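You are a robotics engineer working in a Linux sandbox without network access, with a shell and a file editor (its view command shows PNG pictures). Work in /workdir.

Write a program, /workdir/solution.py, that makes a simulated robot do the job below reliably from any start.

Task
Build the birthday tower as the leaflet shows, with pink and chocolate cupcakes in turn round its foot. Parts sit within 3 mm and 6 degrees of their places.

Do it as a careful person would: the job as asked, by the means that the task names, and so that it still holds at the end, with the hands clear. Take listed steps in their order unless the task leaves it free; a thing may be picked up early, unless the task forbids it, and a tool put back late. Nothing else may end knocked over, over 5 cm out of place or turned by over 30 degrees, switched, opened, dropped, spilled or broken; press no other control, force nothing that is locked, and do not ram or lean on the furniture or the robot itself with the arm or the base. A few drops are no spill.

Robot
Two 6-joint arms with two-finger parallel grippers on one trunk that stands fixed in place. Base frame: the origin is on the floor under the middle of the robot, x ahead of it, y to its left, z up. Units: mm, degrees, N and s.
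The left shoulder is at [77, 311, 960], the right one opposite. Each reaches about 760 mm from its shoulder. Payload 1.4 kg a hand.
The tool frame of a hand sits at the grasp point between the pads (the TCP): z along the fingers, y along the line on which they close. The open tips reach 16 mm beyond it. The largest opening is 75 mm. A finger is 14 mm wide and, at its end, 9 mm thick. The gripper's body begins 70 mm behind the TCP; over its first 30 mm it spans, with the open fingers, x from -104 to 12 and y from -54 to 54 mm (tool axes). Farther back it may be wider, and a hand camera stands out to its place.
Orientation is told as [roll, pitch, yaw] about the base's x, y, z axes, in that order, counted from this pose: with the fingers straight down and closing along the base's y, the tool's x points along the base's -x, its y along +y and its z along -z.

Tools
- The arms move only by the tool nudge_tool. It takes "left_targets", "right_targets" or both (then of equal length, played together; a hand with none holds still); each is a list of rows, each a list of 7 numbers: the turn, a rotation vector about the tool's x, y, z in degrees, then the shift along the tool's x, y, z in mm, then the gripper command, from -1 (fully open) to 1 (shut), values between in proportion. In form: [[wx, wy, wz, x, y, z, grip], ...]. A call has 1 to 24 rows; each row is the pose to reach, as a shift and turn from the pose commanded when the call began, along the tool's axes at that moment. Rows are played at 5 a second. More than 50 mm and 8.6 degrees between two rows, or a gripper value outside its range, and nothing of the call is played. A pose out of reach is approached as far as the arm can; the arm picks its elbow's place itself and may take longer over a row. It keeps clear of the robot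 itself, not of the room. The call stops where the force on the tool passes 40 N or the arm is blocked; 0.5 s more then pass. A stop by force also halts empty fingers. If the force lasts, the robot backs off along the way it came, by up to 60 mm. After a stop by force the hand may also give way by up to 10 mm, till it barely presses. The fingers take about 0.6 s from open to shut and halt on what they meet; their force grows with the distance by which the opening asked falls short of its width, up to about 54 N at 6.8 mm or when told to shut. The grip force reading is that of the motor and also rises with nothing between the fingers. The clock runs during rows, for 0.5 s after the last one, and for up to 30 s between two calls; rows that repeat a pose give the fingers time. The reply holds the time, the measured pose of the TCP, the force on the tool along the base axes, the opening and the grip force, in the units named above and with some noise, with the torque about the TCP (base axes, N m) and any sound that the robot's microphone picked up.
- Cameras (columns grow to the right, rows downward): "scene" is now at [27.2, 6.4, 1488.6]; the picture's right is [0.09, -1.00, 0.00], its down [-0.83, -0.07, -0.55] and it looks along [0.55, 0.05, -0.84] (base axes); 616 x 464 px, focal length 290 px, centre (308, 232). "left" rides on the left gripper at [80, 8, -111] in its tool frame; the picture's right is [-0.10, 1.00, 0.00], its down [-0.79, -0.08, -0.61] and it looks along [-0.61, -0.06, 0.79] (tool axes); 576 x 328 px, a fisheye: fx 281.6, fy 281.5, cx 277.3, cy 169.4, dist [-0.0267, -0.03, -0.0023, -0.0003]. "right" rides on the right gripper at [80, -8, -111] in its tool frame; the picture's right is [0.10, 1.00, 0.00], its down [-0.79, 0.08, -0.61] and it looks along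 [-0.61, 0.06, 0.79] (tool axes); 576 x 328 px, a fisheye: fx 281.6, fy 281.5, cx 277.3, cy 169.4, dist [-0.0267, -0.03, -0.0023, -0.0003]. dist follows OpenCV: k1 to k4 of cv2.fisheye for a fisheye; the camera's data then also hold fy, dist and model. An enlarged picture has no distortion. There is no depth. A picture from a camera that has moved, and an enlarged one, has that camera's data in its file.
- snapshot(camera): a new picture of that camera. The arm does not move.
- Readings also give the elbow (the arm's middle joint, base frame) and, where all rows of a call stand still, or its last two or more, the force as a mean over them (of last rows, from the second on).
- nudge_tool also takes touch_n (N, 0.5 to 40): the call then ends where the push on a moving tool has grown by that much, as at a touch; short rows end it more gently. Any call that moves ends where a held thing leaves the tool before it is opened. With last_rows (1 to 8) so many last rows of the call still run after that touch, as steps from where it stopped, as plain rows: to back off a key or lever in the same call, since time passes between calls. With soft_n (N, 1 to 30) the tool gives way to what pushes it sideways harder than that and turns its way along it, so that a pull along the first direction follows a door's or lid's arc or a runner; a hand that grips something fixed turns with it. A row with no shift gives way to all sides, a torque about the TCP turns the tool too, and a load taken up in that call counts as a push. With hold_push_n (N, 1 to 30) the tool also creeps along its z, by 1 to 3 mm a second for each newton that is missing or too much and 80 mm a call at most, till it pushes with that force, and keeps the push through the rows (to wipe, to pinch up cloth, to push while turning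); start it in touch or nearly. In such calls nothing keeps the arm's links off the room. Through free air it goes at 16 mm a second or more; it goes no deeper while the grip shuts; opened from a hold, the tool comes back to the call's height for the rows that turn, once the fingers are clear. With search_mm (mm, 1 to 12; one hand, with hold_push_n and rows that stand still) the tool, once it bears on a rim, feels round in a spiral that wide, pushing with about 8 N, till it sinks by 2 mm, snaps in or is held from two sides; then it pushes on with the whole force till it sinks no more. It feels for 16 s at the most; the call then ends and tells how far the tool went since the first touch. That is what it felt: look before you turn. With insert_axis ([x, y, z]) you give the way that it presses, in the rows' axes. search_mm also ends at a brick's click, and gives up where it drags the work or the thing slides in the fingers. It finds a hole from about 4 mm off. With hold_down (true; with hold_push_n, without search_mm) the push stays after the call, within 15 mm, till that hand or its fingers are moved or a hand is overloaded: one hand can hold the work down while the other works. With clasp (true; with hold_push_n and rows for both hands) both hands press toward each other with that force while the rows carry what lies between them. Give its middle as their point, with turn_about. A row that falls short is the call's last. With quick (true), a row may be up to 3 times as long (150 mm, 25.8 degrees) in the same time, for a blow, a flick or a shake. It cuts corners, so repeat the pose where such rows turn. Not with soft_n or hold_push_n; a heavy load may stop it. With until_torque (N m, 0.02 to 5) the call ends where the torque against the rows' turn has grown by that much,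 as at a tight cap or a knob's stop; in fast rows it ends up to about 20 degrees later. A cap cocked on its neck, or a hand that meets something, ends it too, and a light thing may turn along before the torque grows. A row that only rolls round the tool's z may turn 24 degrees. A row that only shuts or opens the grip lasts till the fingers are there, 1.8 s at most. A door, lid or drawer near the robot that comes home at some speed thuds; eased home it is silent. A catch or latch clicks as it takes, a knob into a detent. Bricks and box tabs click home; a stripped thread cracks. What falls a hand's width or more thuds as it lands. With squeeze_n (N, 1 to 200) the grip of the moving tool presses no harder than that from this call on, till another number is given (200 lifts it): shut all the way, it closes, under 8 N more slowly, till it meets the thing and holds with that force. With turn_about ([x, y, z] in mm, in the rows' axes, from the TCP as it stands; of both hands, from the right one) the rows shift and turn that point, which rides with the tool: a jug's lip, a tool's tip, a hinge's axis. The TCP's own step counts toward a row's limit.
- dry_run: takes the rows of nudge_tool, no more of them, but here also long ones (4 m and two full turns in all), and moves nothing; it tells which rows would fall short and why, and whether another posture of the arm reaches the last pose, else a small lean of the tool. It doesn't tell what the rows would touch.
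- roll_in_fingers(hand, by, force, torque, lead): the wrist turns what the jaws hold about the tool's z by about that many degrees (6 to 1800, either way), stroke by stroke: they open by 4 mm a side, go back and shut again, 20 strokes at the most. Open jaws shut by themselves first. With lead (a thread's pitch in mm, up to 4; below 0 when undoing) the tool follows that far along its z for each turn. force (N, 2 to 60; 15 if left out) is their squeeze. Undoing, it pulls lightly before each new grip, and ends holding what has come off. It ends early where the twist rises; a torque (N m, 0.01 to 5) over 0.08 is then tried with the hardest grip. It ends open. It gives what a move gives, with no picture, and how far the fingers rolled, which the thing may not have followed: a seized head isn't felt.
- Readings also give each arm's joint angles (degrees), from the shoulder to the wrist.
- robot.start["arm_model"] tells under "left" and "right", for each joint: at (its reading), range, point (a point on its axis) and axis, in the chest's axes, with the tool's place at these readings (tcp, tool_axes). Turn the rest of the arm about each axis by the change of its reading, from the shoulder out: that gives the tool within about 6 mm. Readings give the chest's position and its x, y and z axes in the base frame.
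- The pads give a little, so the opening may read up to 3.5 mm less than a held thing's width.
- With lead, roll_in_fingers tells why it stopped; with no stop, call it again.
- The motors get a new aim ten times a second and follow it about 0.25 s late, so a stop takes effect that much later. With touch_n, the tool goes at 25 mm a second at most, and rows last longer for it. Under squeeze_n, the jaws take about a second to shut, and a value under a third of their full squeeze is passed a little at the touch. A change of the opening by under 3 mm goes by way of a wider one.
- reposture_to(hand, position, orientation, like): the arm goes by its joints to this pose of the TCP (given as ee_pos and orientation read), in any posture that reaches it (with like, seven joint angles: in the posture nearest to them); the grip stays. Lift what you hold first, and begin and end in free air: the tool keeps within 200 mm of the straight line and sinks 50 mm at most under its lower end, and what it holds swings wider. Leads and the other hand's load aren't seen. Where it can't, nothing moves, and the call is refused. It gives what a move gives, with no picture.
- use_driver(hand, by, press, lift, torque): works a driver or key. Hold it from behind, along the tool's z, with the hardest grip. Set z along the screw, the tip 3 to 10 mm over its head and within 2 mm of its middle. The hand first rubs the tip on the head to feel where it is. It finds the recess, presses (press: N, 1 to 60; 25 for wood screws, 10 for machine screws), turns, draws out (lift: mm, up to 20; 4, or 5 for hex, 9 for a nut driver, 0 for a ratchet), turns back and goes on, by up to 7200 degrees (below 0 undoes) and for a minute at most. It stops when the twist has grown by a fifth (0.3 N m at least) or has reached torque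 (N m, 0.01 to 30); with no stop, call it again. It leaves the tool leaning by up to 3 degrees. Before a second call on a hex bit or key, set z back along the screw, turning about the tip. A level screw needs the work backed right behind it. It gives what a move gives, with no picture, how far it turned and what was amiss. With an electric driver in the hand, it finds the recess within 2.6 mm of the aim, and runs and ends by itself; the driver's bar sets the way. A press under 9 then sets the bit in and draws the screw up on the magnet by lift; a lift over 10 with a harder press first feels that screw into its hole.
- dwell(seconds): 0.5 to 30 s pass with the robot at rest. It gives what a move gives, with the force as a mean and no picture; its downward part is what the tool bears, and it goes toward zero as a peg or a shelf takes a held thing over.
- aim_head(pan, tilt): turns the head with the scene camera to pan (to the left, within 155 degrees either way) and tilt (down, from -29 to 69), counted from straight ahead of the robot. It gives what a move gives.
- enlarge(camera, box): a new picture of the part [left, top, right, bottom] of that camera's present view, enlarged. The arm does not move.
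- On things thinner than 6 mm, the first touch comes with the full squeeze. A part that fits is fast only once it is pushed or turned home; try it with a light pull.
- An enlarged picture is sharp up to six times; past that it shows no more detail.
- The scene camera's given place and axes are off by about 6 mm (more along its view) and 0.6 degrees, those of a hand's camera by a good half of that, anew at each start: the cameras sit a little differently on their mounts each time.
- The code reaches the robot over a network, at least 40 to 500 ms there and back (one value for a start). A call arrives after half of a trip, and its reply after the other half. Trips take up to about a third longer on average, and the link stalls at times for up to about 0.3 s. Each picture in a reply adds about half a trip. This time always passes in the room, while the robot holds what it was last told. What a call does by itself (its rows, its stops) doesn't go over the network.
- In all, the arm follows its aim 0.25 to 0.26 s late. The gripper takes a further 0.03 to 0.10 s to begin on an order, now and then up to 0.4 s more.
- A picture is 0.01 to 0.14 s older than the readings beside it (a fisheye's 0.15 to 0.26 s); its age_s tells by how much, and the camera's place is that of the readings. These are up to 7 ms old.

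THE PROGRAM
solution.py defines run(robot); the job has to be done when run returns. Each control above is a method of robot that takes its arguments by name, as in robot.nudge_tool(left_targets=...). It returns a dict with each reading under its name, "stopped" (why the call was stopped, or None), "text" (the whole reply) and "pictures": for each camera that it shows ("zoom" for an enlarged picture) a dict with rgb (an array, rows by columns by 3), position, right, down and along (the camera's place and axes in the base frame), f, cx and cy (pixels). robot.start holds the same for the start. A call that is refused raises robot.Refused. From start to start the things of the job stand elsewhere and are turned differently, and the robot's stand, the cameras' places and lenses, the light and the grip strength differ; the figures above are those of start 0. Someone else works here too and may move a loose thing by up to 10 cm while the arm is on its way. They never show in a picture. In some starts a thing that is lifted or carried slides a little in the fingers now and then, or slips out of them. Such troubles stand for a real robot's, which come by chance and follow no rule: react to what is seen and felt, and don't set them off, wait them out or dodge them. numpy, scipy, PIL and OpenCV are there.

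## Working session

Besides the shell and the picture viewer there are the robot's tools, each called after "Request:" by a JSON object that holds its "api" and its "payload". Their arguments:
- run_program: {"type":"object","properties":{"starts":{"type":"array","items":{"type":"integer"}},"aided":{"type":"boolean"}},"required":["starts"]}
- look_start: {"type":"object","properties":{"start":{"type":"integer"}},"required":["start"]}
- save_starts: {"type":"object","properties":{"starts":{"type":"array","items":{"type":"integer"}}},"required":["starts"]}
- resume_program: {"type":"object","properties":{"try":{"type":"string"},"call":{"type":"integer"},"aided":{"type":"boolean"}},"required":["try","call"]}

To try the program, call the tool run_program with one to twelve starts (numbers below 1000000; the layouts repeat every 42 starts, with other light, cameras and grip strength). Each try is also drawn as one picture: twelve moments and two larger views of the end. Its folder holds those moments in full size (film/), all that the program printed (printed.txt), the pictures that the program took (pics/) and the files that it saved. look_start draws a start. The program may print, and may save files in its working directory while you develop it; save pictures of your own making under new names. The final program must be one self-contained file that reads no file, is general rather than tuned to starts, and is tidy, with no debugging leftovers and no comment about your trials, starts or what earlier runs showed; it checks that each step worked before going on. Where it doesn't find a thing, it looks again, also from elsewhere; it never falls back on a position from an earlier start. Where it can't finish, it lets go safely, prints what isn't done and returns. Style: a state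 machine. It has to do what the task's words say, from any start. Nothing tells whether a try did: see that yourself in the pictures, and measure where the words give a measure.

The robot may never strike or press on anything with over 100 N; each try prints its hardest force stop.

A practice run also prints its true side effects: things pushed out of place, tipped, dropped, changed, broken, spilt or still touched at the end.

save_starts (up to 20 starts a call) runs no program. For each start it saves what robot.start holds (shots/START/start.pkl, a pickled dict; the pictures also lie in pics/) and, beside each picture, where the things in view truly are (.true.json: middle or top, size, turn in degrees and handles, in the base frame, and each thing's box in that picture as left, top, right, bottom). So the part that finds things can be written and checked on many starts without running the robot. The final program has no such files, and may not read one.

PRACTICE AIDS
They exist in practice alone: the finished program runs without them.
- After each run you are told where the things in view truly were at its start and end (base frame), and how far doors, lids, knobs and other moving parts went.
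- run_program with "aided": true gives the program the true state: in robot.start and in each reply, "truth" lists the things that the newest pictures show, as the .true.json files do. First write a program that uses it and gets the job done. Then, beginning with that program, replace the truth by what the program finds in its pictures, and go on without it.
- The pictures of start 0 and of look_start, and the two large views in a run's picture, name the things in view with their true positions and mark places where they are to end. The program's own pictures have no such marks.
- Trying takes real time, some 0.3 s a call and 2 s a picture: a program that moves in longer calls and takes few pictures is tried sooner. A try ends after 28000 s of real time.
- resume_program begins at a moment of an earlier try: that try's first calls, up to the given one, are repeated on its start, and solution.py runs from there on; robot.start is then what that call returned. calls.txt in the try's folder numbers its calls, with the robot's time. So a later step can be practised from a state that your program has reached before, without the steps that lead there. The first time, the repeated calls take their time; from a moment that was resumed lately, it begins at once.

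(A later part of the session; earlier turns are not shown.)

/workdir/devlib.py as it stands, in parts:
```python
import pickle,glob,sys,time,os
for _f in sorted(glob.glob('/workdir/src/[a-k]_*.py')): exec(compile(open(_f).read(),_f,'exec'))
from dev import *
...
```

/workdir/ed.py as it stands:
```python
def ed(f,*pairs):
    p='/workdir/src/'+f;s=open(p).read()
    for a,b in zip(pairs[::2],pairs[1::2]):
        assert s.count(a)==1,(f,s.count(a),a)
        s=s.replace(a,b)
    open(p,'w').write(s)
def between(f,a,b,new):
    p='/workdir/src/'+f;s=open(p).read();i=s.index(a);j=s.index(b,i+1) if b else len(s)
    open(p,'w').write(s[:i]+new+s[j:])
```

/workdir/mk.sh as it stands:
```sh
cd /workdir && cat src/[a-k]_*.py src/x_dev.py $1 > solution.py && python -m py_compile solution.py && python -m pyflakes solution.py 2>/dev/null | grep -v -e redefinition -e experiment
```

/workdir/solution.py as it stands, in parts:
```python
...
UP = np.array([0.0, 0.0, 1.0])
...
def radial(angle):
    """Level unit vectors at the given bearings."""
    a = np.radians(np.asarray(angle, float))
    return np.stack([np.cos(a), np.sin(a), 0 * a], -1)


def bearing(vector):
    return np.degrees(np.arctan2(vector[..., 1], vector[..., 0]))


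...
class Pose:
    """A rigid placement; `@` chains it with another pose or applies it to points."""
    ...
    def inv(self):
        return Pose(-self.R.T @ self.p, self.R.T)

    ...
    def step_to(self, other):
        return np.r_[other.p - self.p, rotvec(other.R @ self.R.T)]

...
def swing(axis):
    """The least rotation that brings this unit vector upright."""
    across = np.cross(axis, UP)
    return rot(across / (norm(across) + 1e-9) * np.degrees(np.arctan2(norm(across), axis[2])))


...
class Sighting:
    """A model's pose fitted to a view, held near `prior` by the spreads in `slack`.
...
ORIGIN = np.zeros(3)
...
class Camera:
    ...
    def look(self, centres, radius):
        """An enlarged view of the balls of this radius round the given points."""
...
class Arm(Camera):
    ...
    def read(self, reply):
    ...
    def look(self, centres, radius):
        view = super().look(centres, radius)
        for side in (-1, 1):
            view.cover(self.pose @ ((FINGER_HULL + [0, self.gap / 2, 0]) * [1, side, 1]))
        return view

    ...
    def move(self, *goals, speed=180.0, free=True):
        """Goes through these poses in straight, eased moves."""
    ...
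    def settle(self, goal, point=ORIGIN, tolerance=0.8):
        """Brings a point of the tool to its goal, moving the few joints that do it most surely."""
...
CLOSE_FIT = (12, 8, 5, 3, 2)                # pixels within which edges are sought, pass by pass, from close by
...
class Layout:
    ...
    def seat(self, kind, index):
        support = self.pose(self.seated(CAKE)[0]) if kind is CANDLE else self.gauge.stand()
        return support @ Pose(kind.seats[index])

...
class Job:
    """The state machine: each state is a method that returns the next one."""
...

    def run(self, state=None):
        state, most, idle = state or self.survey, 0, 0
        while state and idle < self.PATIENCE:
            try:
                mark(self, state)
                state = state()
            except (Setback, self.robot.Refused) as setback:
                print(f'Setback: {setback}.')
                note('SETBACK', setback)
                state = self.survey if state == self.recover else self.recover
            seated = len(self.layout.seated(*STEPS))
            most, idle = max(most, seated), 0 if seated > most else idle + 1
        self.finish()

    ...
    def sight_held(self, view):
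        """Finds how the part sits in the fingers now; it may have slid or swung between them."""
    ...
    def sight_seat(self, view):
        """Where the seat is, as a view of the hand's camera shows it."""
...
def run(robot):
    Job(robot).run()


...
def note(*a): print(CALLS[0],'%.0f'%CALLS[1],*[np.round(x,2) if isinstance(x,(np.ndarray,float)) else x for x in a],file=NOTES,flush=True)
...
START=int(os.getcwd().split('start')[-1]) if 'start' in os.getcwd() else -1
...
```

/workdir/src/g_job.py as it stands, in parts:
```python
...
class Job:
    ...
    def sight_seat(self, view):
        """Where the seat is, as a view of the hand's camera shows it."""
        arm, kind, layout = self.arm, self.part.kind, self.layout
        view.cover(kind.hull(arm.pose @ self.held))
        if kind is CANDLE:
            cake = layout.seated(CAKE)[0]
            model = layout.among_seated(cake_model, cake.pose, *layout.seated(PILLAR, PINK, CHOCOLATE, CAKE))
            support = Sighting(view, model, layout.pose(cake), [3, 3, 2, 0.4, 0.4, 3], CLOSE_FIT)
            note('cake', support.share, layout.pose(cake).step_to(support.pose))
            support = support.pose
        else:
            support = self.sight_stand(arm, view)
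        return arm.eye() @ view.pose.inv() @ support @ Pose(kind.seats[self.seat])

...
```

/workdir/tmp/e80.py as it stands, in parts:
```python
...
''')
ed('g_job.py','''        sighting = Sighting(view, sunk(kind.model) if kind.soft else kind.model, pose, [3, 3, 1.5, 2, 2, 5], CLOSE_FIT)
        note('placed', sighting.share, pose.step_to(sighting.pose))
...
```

```bash
cd /workdir; cat > tmp/xp2.py <<'EOF'


OFFS=cycle([(180,5),(0,6),(90,5),(160,5.5),(-20,6.5),(200,5.5),(-120,5),(0,0)])
_insert=Job.insert
def insert(self):
    arm,kind=self.arm,self.part.kind
    if not kind.soft or self.part.upset:return _insert(self)
    view=arm.look(arm.pose@self.held.p,70);self.sight_held(view);seat=self.sight_seat(view)
    pose=arm.pose@self.held;target=Pose(seat.p,swing(pose.R[:,2])@pose.R)@self.held.inv();a,d=next(OFFS)
    aim,tip=target+d*radial(bearing(target.R[:,2])+a),self.held@ORIGIN
    arm.move(aim+UP*(kind.plunge+3),speed=50);arm.settle(aim+UP*(kind.plunge+2.2),tip,0.7)
    arm.move(aim+UP*(1 if d else -1),speed=22,free=False)
    note('OFFSET',a,d,self.layout.seat(kind,self.seat).p,arm.pose@tip-target@tip)
    return self.release
Job.insert=insert
STOP[START]=2
EOF
sh mk.sh tmp/xp2.py; python3 -c "import ast;ast.parse(open('solution.py').read())"
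```

```text
(no output)
```

Request:
{"api": "run_program", "payload": {"starts": [69,70,71,84]}}

```text
start 69: the program ran to its end; ended at 964 s after 543 calls; force stops 0; side effects: none; picture: runs/068_start69/film.png
truly, at the start (base frame, mm): blue tower stand middle [455.0, -40.0, 759.0], turned 169.0 degrees; pink cupcake middle [449.0, 290.0, 769.0], turned -2.0 degrees; chocolate cupcake middle [446.0, 212.0, 769.0], turned 45.0 degrees; pink cupcake middle [522.0, 209.0, 769.0], turned 92.0 degrees; chocolate cupcake middle [525.0, 287.0, 769.0], turned 139.0 degrees; pink cupcake middle [601.0, 285.0, 769.0], turned -174.0 degrees; chocolate cupcake middle [598.0, 207.0, 769.0], turned -127.0 degrees; pink cupcake middle [688.0, 289.0, 769.0], turned 0.0 degrees; chocolate cupcake middle [674.0, 204.0, 769.0], turned -33.0 degrees; gold pillar middle [489.0, -257.0, 809.0], turned -111.0 degrees; striped candle middle [442.0, -240.0, 786.0], turned -111.0 degrees; gold pillar middle [472.0, -302.0, 809.0], turned -111.0 degrees; striped candle middle [425.0, -285.0, 786.0], turned -111.0 degrees; gold pillar middle [455.0, -347.0, 809.0], turned -111.0 degrees; striped candle middle [409.0, -330.0, 786.0], turned -111.0 degrees; gold pillar middle [439.0, -392.0, 809.0], turned -111.0 degrees
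truly, at the end (base frame, mm): blue tower stand middle [465.0, 5.0, 759.0], turned 148.0 degrees; pink cupcake middle [381.0, 57.0, 787.0], turned -67.0 degrees; chocolate cupcake middle [489.0, -90.0, 787.0], turned 150.0 degrees; pink cupcake middle [516.0, 87.0, 787.0], turned -110.0 degrees; chocolate cupcake middle [562.0, 29.0, 787.0], turned -18.0 degrees; pink cupcake middle [550.0, -47.0, 787.0], turned 52.0 degrees; chocolate cupcake middle [441.0, 101.0, 787.0], turned 170.0 degrees; pink cupcake middle [415.0, -79.0, 787.0], turned 148.0 degrees; chocolate cupcake middle [371.0, -16.0, 787.0], turned -37.0 degrees; gold pillar middle [421.0, -5.0, 809.0], turned -97.0 degrees; striped candle middle [442.0, -240.0, 786.0], turned -111.0 degrees; gold pillar middle [476.0, -39.0, 809.0], turned -135.0 degrees; striped candle middle [425.0, -285.0, 786.0], turned -111.0 degrees; gold pillar middle [455.0, 50.0, 809.0], turned -124.0 degrees; striped candle middle [409.0, -330.0, 786.0], turned -111.0 degrees; gold pillar middle [510.0, 16.0, 809.0], turned -132.0 degrees
The pink cupcake does not sit in its place and is gripped again.
The pink cupcake does not sit in its place and is gripped again.
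The pink cupcake does not sit in its place and is gripped again.
The chocolate cupcake does not sit in its place and is gripped again.
The chocolate cupcake does not sit in its place and is gripped again.
Not done: 1 of 1 (cake) not in place.
Not done: 4 of 4 (candle) not in place.

start 70: the program ran to its end; ended at 1062 s after 490 calls; force stops 0; side effects: none; picture: runs/068_start70/film.png
truly, at the start (base frame, mm): blue tower stand middle [422.0, -3.0, 759.0], turned -102.0 degrees; pink cupcake middle [326.0, 372.0, 769.0], turned -43.0 degrees; chocolate cupcake middle [303.0, 252.0, 769.0], turned -39.0 degrees; pink cupcake middle [404.0, 256.0, 769.0], turned 85.0 degrees; chocolate cupcake middle [416.0, 333.0, 769.0], turned 132.0 degrees; pink cupcake middle [491.0, 321.0, 769.0], turned 179.0 degrees; chocolate cupcake middle [479.0, 244.0, 769.0], turned -134.0 degrees; pink cupcake middle [566.0, 309.0, 769.0], turned -87.0 degrees; chocolate cupcake middle [554.0, 232.0, 769.0], turned -40.0 degrees; gold pillar middle [357.0, -213.0, 809.0], turned -89.0 degrees; striped candle middle [307.0, -214.0, 786.0], turned -89.0 degrees; gold pillar middle [358.0, -261.0, 809.0], turned -89.0 degrees; striped candle middle [308.0, -262.0, 786.0], turned -89.0 degrees; gold pillar middle [359.0, -309.0, 809.0], turned -89.0 degrees; striped candle middle [309.0, -310.0, 786.0], turned -89.0 degrees; gold pillar middle [360.0, -357.0, 809.0], turned -89.0 degrees
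truly, at the end (base frame, mm): blue tower stand middle [441.0, 3.0, 759.0], turned -123.0 degrees; pink cupcake middle [359.0, 56.0, 787.0], turned 147.0 degrees; chocolate cupcake middle [464.0, -92.0, 787.0], turned 95.0 degrees; pink cupcake middle [492.0, 86.0, 787.0], turned -85.0 degrees; chocolate cupcake middle [538.0, 24.0, 787.0], turned -41.0 degrees; pink cupcake middle [525.0, -49.0, 787.0], turned 82.0 degrees; chocolate cupcake middle [419.0, 100.0, 787.0], turned 164.0 degrees; pink cupcake middle [390.0, -80.0, 787.0], turned 71.0 degrees; chocolate cupcake middle [347.0, -17.0, 787.0], turned -22.0 degrees; gold pillar middle [397.0, -6.0, 809.0], turned -91.0 degrees; striped candle middle [307.0, -214.0, 786.0], turned -89.0 degrees; gold pillar middle [451.0, -41.0, 809.0], turned -134.0 degrees; striped candle middle [308.0, -262.0, 786.0], turned -89.0 degrees; gold pillar middle [431.0, 47.0, 809.0], turned -116.0 degrees; striped candle middle [309.0, -310.0, 786.0], turned -89.0 degrees; gold pillar middle [486.0, 14.0, 809.0], turned -126.0 degrees
The pink cupcake does not sit in its place and is gripped again.
The pink cupcake does not sit in its place and is gripped again.
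The chocolate cupcake does not sit in its place and is gripped again.
The chocolate cupcake does not sit in its place and is gripped again.
Not done: 1 of 1 (cake) not in place.
Not done: 4 of 4 (candle) not in place.

start 71: the program ran to its end; ended at 959 s after 522 calls; force stops 0; side effects: none; picture: runs/068_start71/film.png
truly, at the start (base frame, mm): blue tower stand middle [525.0, 121.0, 759.0], turned -94.0 degrees; pink cupcake middle [417.0, 430.0, 769.0], turned 7.0 degrees; chocolate cupcake middle [408.0, 352.0, 769.0], turned 17.0 degrees; pink cupcake middle [502.0, 361.0, 769.0], turned 101.0 degrees; chocolate cupcake middle [493.0, 439.0, 769.0], turned 148.0 degrees; pink cupcake middle [568.0, 448.0, 769.0], turned -165.0 degrees; chocolate cupcake middle [578.0, 370.0, 769.0], turned -118.0 degrees; pink cupcake middle [644.0, 457.0, 769.0], turned -71.0 degrees; chocolate cupcake middle [653.0, 380.0, 769.0], turned -24.0 degrees; gold pillar middle [501.0, -82.0, 809.0], turned -92.0 degrees; striped candle middle [451.0, -80.0, 786.0], turned -92.0 degrees; gold pillar middle [499.0, -130.0, 809.0], turned -92.0 degrees; striped candle middle [449.0, -128.0, 786.0], turned -92.0 degrees; gold pillar middle [498.0, -178.0, 809.0], turned -92.0 degrees; striped candle middle [448.0, -176.0, 786.0], turned -92.0 degrees; gold pillar middle [497.0, -226.0, 809.0], turned -92.0 degrees
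truly, at the end (base frame, mm): blue tower stand middle [506.0, 110.0, 759.0], turned -109.0 degrees; pink cupcake middle [414.0, 142.0, 787.0], turned -69.0 degrees; chocolate cupcake middle [550.0, 22.0, 787.0], turned 114.0 degrees; pink cupcake middle [536.0, 202.0, 787.0], turned -77.0 degrees; chocolate cupcake middle [595.0, 154.0, 787.0], turned -20.0 degrees; pink cupcake middle [600.0, 78.0, 787.0], turned -21.0 degrees; chocolate cupcake middle [460.0, 197.0, 787.0], turned 173.0 degrees; pink cupcake middle [476.0, 17.0, 787.0], turned 57.0 degrees; chocolate cupcake middle [418.0, 67.0, 787.0], turned -25.0 degrees; gold pillar middle [465.0, 91.0, 809.0], turned -95.0 degrees; striped candle middle [450.0, -81.0, 786.0], turned -92.0 degrees; gold pillar middle [486.0, 151.0, 809.0], turned -87.0 degrees; striped candle middle [449.0, -128.0, 786.0], turned -92.0 degrees; gold pillar middle [526.0, 70.0, 809.0], turned -91.0 degrees; striped candle middle [447.0, -176.0, 786.0], turned -92.0 degrees; gold pillar middle [546.0, 130.0, 809.0], turned -77.0 degrees
The pink cupcake does not sit in its place and is gripped again.
The pink cupcake does not sit in its place and is gripped again.
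The chocolate cupcake does not sit in its place and is gripped again.
The chocolate cupcake does not sit in its place and is gripped again.
Not done: 1 of 1 (cake) not in place.
Not done: 4 of 4 (candle) not in place.

start 84: the program ran to its end; ended at 974 s after 531 calls; force stops 0; side effects: none; picture: runs/068_start84/film.png
truly, at the start (base frame, mm): blue tower stand middle [583.0, 4.0, 759.0], turned -78.0 degrees; pink cupcake middle [454.0, 364.0, 769.0], turned 49.0 degrees; chocolate cupcake middle [457.0, 266.0, 769.0], turned 42.0 degrees; pink cupcake middle [533.0, 259.0, 769.0], turned 89.0 degrees; chocolate cupcake middle [540.0, 337.0, 769.0], turned 136.0 degrees; pink cupcake middle [616.0, 330.0, 769.0], turned -177.0 degrees; chocolate cupcake middle [609.0, 252.0, 769.0], turned -130.0 degrees; pink cupcake middle [691.0, 323.0, 769.0], turned -83.0 degrees; chocolate cupcake middle [684.0, 245.0, 769.0], turned -36.0 degrees; gold pillar middle [435.0, -209.0, 809.0], turned -75.0 degrees; striped candle middle [386.0, -222.0, 786.0], turned -75.0 degrees; gold pillar middle [447.0, -256.0, 809.0], turned -75.0 degrees; striped candle middle [399.0, -269.0, 786.0], turned -75.0 degrees; gold pillar middle [459.0, -302.0, 809.0], turned -75.0 degrees; striped candle middle [411.0, -315.0, 786.0], turned -75.0 degrees; gold pillar middle [472.0, -349.0, 809.0], turned -75.0 degrees
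truly, at the end (base frame, mm): blue tower stand middle [478.0, 9.0, 759.0], turned -147.0 degrees; pink cupcake middle [559.0, 64.0, 787.0], turned 11.0 degrees; chocolate cupcake middle [459.0, -86.0, 787.0], turned 108.0 degrees; pink cupcake middle [424.0, 90.0, 787.0], turned -26.0 degrees; chocolate cupcake middle [575.0, -12.0, 787.0], turned -57.0 degrees; pink cupcake middle [532.0, -72.0, 787.0], turned -82.0 degrees; chocolate cupcake middle [497.0, 106.0, 787.0], turned 132.0 degrees; pink cupcake middle [397.0, -46.0, 787.0], turned 78.0 degrees; chocolate cupcake middle [382.0, 31.0, 787.0], turned -73.0 degrees; gold pillar middle [523.0, 0.0, 809.0], turned -89.0 degrees; striped candle middle [385.0, -224.0, 786.0], turned -74.0 degrees; gold pillar middle [469.0, -35.0, 809.0], turned -76.0 degrees; striped candle middle [398.0, -270.0, 786.0], turned -74.0 degrees; gold pillar middle [487.0, 53.0, 809.0], turned -61.0 degrees; striped candle middle [410.0, -316.0, 786.0], turned -74.0 degrees; gold pillar middle [434.0, 18.0, 809.0], turned -111.0 degrees
Setback: another cupcake has been put beside it.
The pink cupcake does not sit in its place and is gripped again.
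The chocolate cupcake does not sit in its place and is gripped again.
The chocolate cupcake does not sit in its place and is gripped again.
Not done: 1 of 1 (cake) not in place.
Not done: 4 of 4 (candle) not in place.
```

```bash
cd /workdir; for s in 69 70 71 84; do echo == $s; grep -E " ring [0-9]| OFFSET|SETBACK|astray" runs/068_start$s/notes.txt | sed -E 's/OFFSET ([-0-9]+) ([0-9.]+).*/OFF \1 \2/' | awk '{$1="";$2="";print}' | cut -c1-75 | paste -sd' ' | sed 's/OFF/\nOFF/g'; done
```

```text
== 69
  
OFF 180 5   ring 0.85 [-4.66 2.98 3.78 5.8 9.1 3.16] 10.79   ring 0.82 [-0.94 1.68 0.17 0.31 0.68 -6.3 ] 0.75   
OFF 0 6   ring 0.84 [ 8.75 -0.47 4.61 -0.16 -13.32 0.33] 13.32   ring 0.85 [ 1.11 0. 0.91 -0.19 0.13 2.69] 0.23   
OFF 90 5   ring 0.85 [ 1.07 2.12 0.46 0.54 0.25 -2.65] 0.59   
OFF 160 5.5   astray 0.93 [-3.68 5.47 3.5 9.6 10.45 0.01]   ring 0.9 [-5.51 7.01 4.32 9.47 9.75 2.49] 13.59   ring 0.88 [ 1.21 -0.63 1.57 -1.88 -2.29 -1.34] 2.97   
OFF -20 6.5   ring 0.92 [ -0.01 -8.68 5.02 -13.08 -1.02 0.54] 13.12   ring 0.92 [-0.25 -0.15 1.01 0.17 0.8 -8.18] 0.81   
OFF 200 5.5   ring 0.92 [-3.1 8.46 4.5 14.17 4.72 -4.49] 14.94   ring 0.92 [-0.88 2.18 1.05 0.46 0.68 -1.85] 0.82   
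OFF -120 5   ring 0.88 [-1.68 0.36 1.1 0.19 0.18 4.92] 0.27   
OFF 0 0   ring 0.87 [ 1.73 1.07 1.69 -0.5 -1.09 -1.42] 1.2
== 70
  
OFF 180 5   ring 0.87 [ 6.36 5.24 4.5 8.22 -10.66 4.42] 13.46   ring 0.87 [0.27 1.8 0.43 0.7 0.25 0.2 ] 0.74   
OFF 0 6   ring 0.83 [ 1.08 -1.88 1.24 -0.52 -0.29 -4.36] 0.59   
OFF 90 5   ring 0.9 [ 0.19 1.8 0.52 0.05 0.76 -1.96] 0.76   
OFF 160 5.5   ring 0.81 [-6.11 -0.12 4.04 -0. 11.38 4.33] 11.38   ring 0.81 [0.61 0.74 0.36 0.07 0.97 3.17] 0.97   
OFF -20 6.5   ring 0.89 [-1.34 -1.06 1.36 0.38 0.32 9.58] 0.5   
OFF 200 5.5   ring 0.9 [-2.99 8.35 5.42 13.38 3.59 -0.15] 13.85   ring 0.89 [ 0.74 1.67 1.09 0.92 -0.74 -11.12] 1.18   
OFF -120 5   ring 0.92 [-3.97 5.59 4.1 9.42 8.14 -8.74] 12.44   ring 0.87 [-1.3 1.15 1.24 0.12 0.41 -2.05] 0.42   
OFF 0 0   ring 0.89 [ 1.54 0.77 1.06 -0.16 -0.56 -0.34] 0.58
== 71
  
OFF 180 5   astray 0.91 [-5.15 1.79 3.63 2.08 11.61 -4.18]   ring 0.84 [-5.35 1.99 3.83 3.43 10.41 6.66] 10.95   ring 0.86 [ 0.82 0.4 0.68 -0.24 0.63 0.98] 0.67   
OFF 0 6   ring 0.85 [ 1.42 -0.5 1.11 -0.39 -0.7 -4.1 ] 0.81   
OFF 90 5   ring 0.82 [0.53 1.48 0.65 0.14 0.56 0.4 ] 0.57   
OFF 160 5.5   ring 0.85 [-4.43 6.15 4.58 10.98 7.48 4.9 ] 13.28   ring 0.87 [ 0.06 -0.28 0.69 -0.01 -0.21 2.1 ] 0.21   
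OFF -20 6.5   ring 0.97 [ 0.6 -7.17 4.87 -12.56 -1.88 -1.84] 12.7   ring 0.92 [ 0.19 0.94 1.45 -0.08 -0.17 -7.35] 0.19   
OFF 200 5.5   ring 0.96 [-2.62 7.95 5.12 12.52 5.54 -6.42] 13.69   ring 0.9 [ -0.38 1.49 1.45 0.11 -0.45 -10.99] 0.46   
OFF -120 5   ring 0.88 [-2.08 -0.59 1.2 0.01 0.19 5.94] 0.19   
OFF 0 0   ring 0.88 [ 0.88 0.68 1.13 0.29 -0.33 -2.77] 0.44
== 84
  
OFF 180 5   ring 0.81 [-1.04 -0.95 0.77 -0.18 0.34 1.88] 0.38   SETBACK another cupcake has been put beside it   
OFF 0 6   ring 0.79 [ 1.74 -1.01 0.72 -0.52 -0.08 5.59] 0.52   
OFF 90 5   ring 0.85 [ 0.35 0.51 0.71 -0.06 0.11 -1.28] 0.12   
OFF 160 5.5   astray 0.8 [-3.28 4.38 4.6 8.79 9.36 0.19]   ring 0.85 [-5.98 5.49 4.45 8.37 10.29 -6.65] 13.25   ring 0.85 [-1.4 -0.11 0.84 -0.52 0.3 3.82] 0.6   
OFF -20 6.5   ring 0.91 [-0.94 -1.56 1.37 0.13 0.1 2.12] 0.17   
OFF 200 5.5   ring 0.93 [-1.46 8.21 4.91 13.6 2.82 -0.95] 13.89   ring 0.95 [ 1.28 1.79 1.25 0.52 -0.7 -13.08] 0.87   
OFF -120 5   ring 0.97 [-3.28 5.35 4.33 9.88 5.89 -1.06] 11.5   ring 0.9 [-1.36 0.67 1.37 -0.02 -0.19 5.55] 0.19   
OFF 0 0   ring 0.73 [ 0.08 1.27 1.26 0.08 -0.21 -9.65] 0.22
```

```bash
cd /workdir; mkdir -p old/068; cp src/[a-k]_*.py old/068/; cat > build.py <<'EOF'
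import glob,re,ast,collections,builtins
t=''.join(open(f).read() for f in sorted(glob.glob('src/[a-k]_*.py')))
t=re.sub(r'(?m)^\s*?[ ]*(note|mark)\(.*\)\n',lambda m:'\n'*(len(m.group(0))-len(m.group(0).lstrip('\n'))),t)
for a,b in [('def run(self, state=None):','def run(self):'),('state, most, idle = state or self.survey, 0, 0','state, most, idle = self.survey, 0, 0')]:
    assert a in t,a;t=t.replace(a,b)
t=t.rstrip('\n')+'\n'
open('solution.py','w').write(t);tree=ast.parse(t)
loads=collections.Counter();stores=set()
for n in ast.walk(tree):
    if isinstance(n,ast.Name):(loads.update([n.id]) if isinstance(n.ctx,ast.Load) else stores.add(n.id))
    if isinstance(n,ast.Attribute):(loads.update([n.attr]) if isinstance(n.ctx,ast.Load) else stores.add(n.attr))
    if isinstance(n,(ast.FunctionDef,ast.ClassDef)):stores.add(n.name)
    if isinstance(n,ast.alias):stores.add((n.asname or n.name).split('.')[0])
print('unused',sorted(s for s in stores if not loads[s] and not s.startswith('_')))
defined=stores|set(dir(builtins))|{a.arg for n in ast.walk(tree) if isinstance(n,ast.arguments) for a in n.args+n.kwonlyargs+[x for x in(n.vararg,n.kwarg) if x]}|{n.name for n in ast.walk(tree) if isinstance(n,ast.ExceptHandler)}
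print('undefined',{n.id for n in ast.walk(tree) if isinstance(n,ast.Name) and n.id not in defined})
for f in ast.walk(tree):
    if isinstance(f,ast.FunctionDef):
        l={n.id for n in ast.walk(f) if isinstance(n,ast.Name) and isinstance(n.ctx,ast.Load)}
        s={n.id for n in ast.walk(f) if isinstance(n,ast.Name) and isinstance(n.ctx,ast.Store)}|{a.arg for a in f.args.args}
        if s-l-{'_','self'}:print('unused in',f.name,s-l-{'_','self'})
print(len(t.split('\n')),'lines; longest',max(map(len,t.split('\n'))),'; over 125:',sum(len(l)>125 for l in t.split('\n')))
EOF
python3 build.py; grep -n "note\|mark(" solution.py; cat src/a_geom.py
```

```text
unused []
undefined set()
1997 lines; longest 134 ; over 125: 6
1242:    def note_fixtures(self, view, room):
1485:            layout.note_fixtures(view, View(self.scene.lens, view.pose, self.scene.cast))
"""Builds the birthday tower: pillars, cupcakes, cake and candles.

Every thing is found by fitting the outline of its model to a picture. The stand doubles as the
gauge on which each arm learns where its hand truly is. Units are mm, degrees, N and s.
"""
from contextlib import suppress
from dataclasses import dataclass, replace
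from functools import cache
from itertools import cycle, product

import cv2
import numpy as np
from scipy.ndimage import median_filter
from scipy.spatial.transform import Rotation


# ---------------------------------------------------------------- geometry

UP = np.array([0.0, 0.0, 1.0])
FINGERS_DOWN = np.diag([-1.0, 1.0, -1.0])
norm = np.linalg.norm


def rot(vector):
    return cv2.Rodrigues(np.radians(np.asarray(vector, float)))[0]


def rotvec(matrix):
    return Rotation.from_matrix(matrix).as_rotvec(degrees=True)


def wrap(angle, period=360.0):
    return (angle + period / 2) % period - period / 2


def radial(angle):
    """Level unit vectors at the given bearings."""
    a = np.radians(np.asarray(angle, float))
    return np.stack([np.cos(a), np.sin(a), 0 * a], -1)


def bearing(vector):
    return np.degrees(np.arctan2(vector[..., 1], vector[..., 0]))


def lean(heading, pitch, roll=0.0):
    """The hand faces `heading` and its fingers swing forward from straight down by `pitch`."""
    return rot(UP * heading) @ rot([0, -pitch, 0]) @ FINGERS_DOWN @ rot(UP * roll)


class Pose:
    """A rigid placement; `@` chains it with another pose or applies it to points."""

    def __init__(self, p=(0, 0, 0), R=None):
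        self.p = np.array(p, float)
        self.R = np.eye(3) if R is None else np.array(R, float)

    def __matmul__(self, other):
        if isinstance(other, Pose):
            return Pose(self.p + self.R @ other.p, self.R @ other.R)
        return np.asarray(other, float) @ self.R.T + self.p

    def __add__(self, shift):
        return Pose(self.p + shift, self.R)

    def inv(self):
        return Pose(-self.R.T @ self.p, self.R.T)

    def moved(self, step):
        """Shifted by step[:3] and turned about its own origin by step[3:], in outer axes."""
        return Pose(self.p + step[:3], rot(step[3:]) @ self.R)

    def step_to(self, other):
        return np.r_[other.p - self.p, rotvec(other.R @ self.R.T)]

    @property
    def yaw(self):
        return bearing(self.R[:, 0])

    @property
    def tilt(self):
        return np.degrees(np.arccos(np.clip(self.R[2, 2], -1, 1)))


def between(start, goal, shares):
    """Positions and orientations along the straight way from one pose to another."""
    steps = np.outer(shares, start.step_to(goal))
    return start.p + steps[:, :3], Rotation.from_rotvec(steps[:, 3:], degrees=True).as_matrix() @ start.R


def swing(axis):
    """The least rotation that brings this unit vector upright."""
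    across = np.cross(axis, UP)
    return rot(across / (norm(across) + 1e-9) * np.degrees(np.arctan2(norm(across), axis[2])))


def upright(x, y, z, yaw=0.0):
    return Pose([x, y, z], rot(UP * yaw))


class Kinematics:
    """A turning base, three parallel joints and a two-joint wrist."""

    JOINTS = [0, 1, 3, 4, 5, 6]
    HOME = np.array([0.0, 0.0, 90.0, 90.0, 90.0, 0.0])
    STRAIGHT, FOLDED = 14.0, 170.0      # the elbow's angle with the arm stretched out, and touching itself

    def __init__(self, model, chest):
        self.zero = np.array(model['at'])[self.JOINTS]
        self.limits = np.array(model['range'])[self.JOINTS]
        self.limits[2, 1] = self.FOLDED
        self.points = np.array(model['point'])[self.JOINTS] + chest
        self.axes = np.array(model['axis'])[self.JOINTS]
        self.axes /= norm(self.axes, axis=1)[:, None]
        self.tip = Pose(np.array(model['tcp']) + chest,
                        Rotation.from_matrix(np.array(model['tool_axes']).T).as_matrix())
        # Restate the chain at HOME, where all its axes lie along those of the base.
        self.tip, self.points, axes = self.chain(self.HOME)
        self.tip.R, self.axes, self.zero = np.round(self.tip.R), np.round(axes), self.HOME
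        self.base = self.points[0]
        self.points[1:, 1] = self.base[1]
        self.points[4:] = [self.points[5, 0], self.base[1], self.points[4, 2]]
        self.wrist = self.tip.inv() @ self.points[5]
        self.signs = self.axes[range(6), [2, 1, 1, 1, 0, 2]]

    def chain(self, q):
        """The tool's pose, and a point and the direction of each joint's axis."""
        link, points, axes = Pose(), [], []
        for point, axis, angle in zip(self.points, self.axes, q - self.zero):
            points.append(link @ point)
            axes.append(link.R @ axis)
            turn = rot(axis * angle)
            link = link @ Pose(point - turn @ point, turn)
        return link @ self.tip, np.array(points), np.array(axes)

    def tool(self, q):
        return self.chain(q)[0]

    def solve(self, p, R):
        """Joint angles for arrays of tool poses, and the degrees left to the nearest limit."""
        wrist = p + R @ self.wrist - self.base
        turn = np.arctan2(wrist[..., 1], wrist[..., 0])
        c, s, D = np.cos(turn)[..., None], np.sin(turn)[..., None], R @ self.tip.R.T
        ahead, aside = c * D[..., 0, :] + s * D[..., 1, :], c * D[..., 1, :] - s * D[..., 0, :]
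        pitch = np.arctan2(ahead[..., 2], D[..., 2, 2])
        side = -np.arcsin(np.clip(aside[..., 2], -1, 1))
        roll = np.arctan2(aside[..., 0], aside[..., 1])
        # In the arm's plane a point is the complex number up + 1j * ahead.
        flat = (self.points - self.base) @ [1j, 0, 1]
        upper, fore, hand = np.diff(flat[1:5])
        span = wrist[..., 2] + 1j * norm(wrist[..., :2], axis=-1) - hand * np.exp(1j * pitch) - flat[1]
        cosine = (abs(span) ** 2 - abs(upper) ** 2 - abs(fore) ** 2) / (2 * abs(upper * fore))
        bend = np.degrees(np.arccos(np.clip(cosine, -1, 1)))
        elbow = np.radians(bend) - np.angle(fore / upper)
        shoulder = np.angle(span / (upper + fore * np.exp(1j * elbow)))
        turns = np.stack([turn, shoulder, elbow, pitch - shoulder - elbow, side, roll], -1)
        q = self.zero + self.signs * wrap(np.degrees(turns))
        room = np.minimum(q - self.limits[:, 0], self.limits[:, 1] - q).min(-1)
        return q, np.minimum(room, np.where(cosine < 1, bend - 16, -16 - 100 * (cosine - 1)))

    def wrist_points(self, joints, p, R):
        """The middles of the two bulky wrist motors."""
        turns = (joints - self.zero) * self.signs
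        ahead, pitch = radial(turns[..., 0]), np.radians(turns[..., 1:4].sum(-1))[..., None]
        top, back = ahead * np.cos(pitch) - UP * np.sin(pitch), ahead * np.sin(pitch) + UP * np.cos(pitch)
        wrist = p + R @ self.wrist
        return np.stack([wrist + 55 * top, wrist + norm(self.points[4] - self.points[3]) * back], -2)

    def joints(self, pose):
        return self.solve(pose.p, pose.R)[0]
```

```bash
cd /workdir; grep -n "\.miss\b" solution.py; awk 'length>125{print FILENAME": "FNR": "$0}' src/[a-k]_*.py; cat > tmp/e81.py <<'EOF'
import sys;sys.path.insert(0,'/workdir')
from ed import *
ed('g_job.py','''            support = Sighting(view, model, layout.pose(cake), [3, 3, 2, 0.4, 0.4, 3], CLOSE_FIT)
            note('cake', support.share, layout.pose(cake).step_to(support.pose))
            support = support.pose
''','''            sighting = Sighting(view, model, layout.pose(cake), [3, 3, 2, 0.4, 0.4, 3], CLOSE_FIT)
            note('cake', sighting.share, layout.pose(cake).step_to(sighting.pose))
            support = sighting.pose
''')
EOF
python3 tmp/e81.py; grep -h " cake 0\.\| cake 1\." runs/06[35]*/notes.txt runs/05[12]*/notes.txt | awk '{print $4}' | sort -n | head -8 | paste -sd' '
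```

```text
331:        self.pose, self.outline, self.miss = pose, outline, miss
src/c_models.py: 247: CANDLE = Kind('candle', 'right', candle_model, [(2, -17, 0), (7, 0, 9), (4, 9, 66)], 'blue', np.outer(np.arange(6, 56, 3.6), UP),
src/e_find.py: 101:                max((fit_together(views, model, perch, [1.2, 1.2, 0.5, 2, 2, 5]) for perch in perches), key=lambda fit: fit[0])]
src/g_job.py: 40:     return [[Pose(UP * (kind.waist + rise), lean(heading, pitch)) @ Pose(-(depth + rise) * UP) for heading in range(0, 360, 9)]
src/g_job.py: 137:             note('fallen', *[(round(s.share, 2), round(s.met.mean(), 2), s.pose.p.round().tolist(), round(s.pose.tilt)) for s in fallen])
src/g_job.py: 454:         sighting = best_sighting(view, cake_model, sweep(view, cake_model, part.pose, 12, 2), [4, 4, 3, 0.3, 0.3, 0.5], (12, 8, 5, 3))
src/g_job.py: 587:             turn = seat.R @ rot(UP * 90 * round(wrap(pose.yaw - seat.yaw) / 90)) if kind is CAKE else swing(pose.R[:, 2]) @ pose.R
src/g_job.py: 683:         worth = merit(arm, [[tool, withdrawn(tool, kind), tool + UP * kind.lift] for tool in tools], kind.gaps, self.layout.blocks())
cake cake cake cake cake cake cake cake
```

```bash
cd /workdir; grep -hE "^[0-9]+ [0-9]+ cake [01]\." runs/06[35]*/notes.txt runs/05[12]*/notes.txt | awk '{print $4}' | sort -n | awk '{a[NR]=$1}END{print NR,a[1],a[2],a[3],a[5],a[int(NR/2)]}'; python3 build.py; awk 'length>120{print FNR": "$0}' solution.py
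```

```text
149 0.58 0.7 0.78 0.8 0.88
unused []
undefined set()
1997 lines; longest 134 ; over 125: 6
281:             rise = (sample(self.view.tints[tint], inside) - sample(self.view.tints[tint], outside)) / View.CONTRAST[tint]
282:             met[:, chosen] = ramp(sign * rise if sign else abs(rise), 0.4, 1.5) * sample(self.view.colours[colour], inside)
301:         offset = steps[best + 2] + np.clip((before - after) / 2 / np.minimum(before - 2 * top + after, -1e-9), -0.5, 0.5)
453:     return edges + [flanks(holder, eye, ORIGIN, (7.1, 2), (7.1, 8), 3), band(('light', 0, 'any', 0.25), eye, 7.05, 0, 1, 5)]
603: CANDLE = Kind('candle', 'right', candle_model, [(2, -17, 0), (7, 0, 9), (4, 9, 66)], 'blue', np.outer(np.arange(6, 56, 3.6), UP),
1011:                max((fit_together(views, model, perch, [1.2, 1.2, 0.5, 2, 2, 5]) for perch in perches), key=lambda fit: fit[0])]
1271:         cloth = cells[(cells[:, 1] > cupcakes[:, 1].max() + 70) & (colour_share(room, 'blue', cells, grid(40, 10)) > 0.55)]
1331:         return [[Pose(UP * kind.waist, lean(heading, pitch, roll)) @ Pose([-66.5, 0, 0]) for heading in range(0, 360, 5)]
1337:     return [[Pose(UP * (kind.waist + rise), lean(heading, pitch)) @ Pose(-(depth + rise) * UP) for heading in range(0, 360, 9)]
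1429:                 fallen = spot(view, kind, np.r_[layout.floor() + UP * kind.plunge, layout.seat(kind, 0).p + grid(20, 4)])
1434:         for sighting in distinct(view, kind, [s for s in found + fallen if layout.is_new(s.pose @ kind.middle)])[:missing]:
1469:             self.scene = Camera(self.robot, self.gauge, 'scene', self.robot.snapshot(camera='scene')['pictures']['scene'])
1515:                 if self.missing(kind) and self.face(self.use(name), centre, bearing(centre - self.arm.base), 5, 960, 170):
1570:         return max(((rings[handle], goal - angles[handle]) for handle in handles for goal in range(-60, 61, 5)), key=worth)
1578:         grips = [Pose(ring + UP * 1.5, lean(bearing(-ring) + twist, pitch)) @ Pose([-3, 0, -16]) for twist, pitch in options]
1583:         best = (worth - np.abs(options) @ [0.02, 0.03] - awkwardness(arm, [stand @ grip for grip in grips]) / 2).argmax()
1677:                     pick = merit(arm, [[tool, backed(tool), tool + UP * kind.lift] for tool in tools], kind.gaps, blocks)
1717:             if any(s.share > 0.6 for flavour in (PINK, CHOCOLATE) for s in spot(view, flavour, part.pose.p + grid(80, 4))):
1737:         sighting = best_sighting(view, cake_model, sweep(view, cake_model, part.pose, 12, 2), [4, 4, 3, 0.3, 0.3, 0.5], (12, 8, 5, 3))
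1787:         for least, index in product((SQUEEZE, 2 * SQUEEZE), sorted(layout.vacant(kind), key=lambda seat: seat != self.seat)):
1859:             turn = seat.R @ rot(UP * 90 * round(wrap(pose.yaw - seat.yaw) / 90)) if kind is CAKE else swing(pose.R[:, 2]) @ pose.R
1908:         share = Sighting(view, sunk(kind.model) if kind.soft else kind.model, pose, [3, 3, 1.5, 2, 2, 5], CLOSE_FIT).share
1946:                 for spot in spots[:len(spots) - len(self.layout.loose(PINK, CHOCOLATE))] for twist in range(-60, 61, 10)]
1951:         worth = merit(arm, [[tool, withdrawn(tool, kind), tool + UP * kind.lift] for tool in tools], kind.gaps, self.layout.blocks())
```

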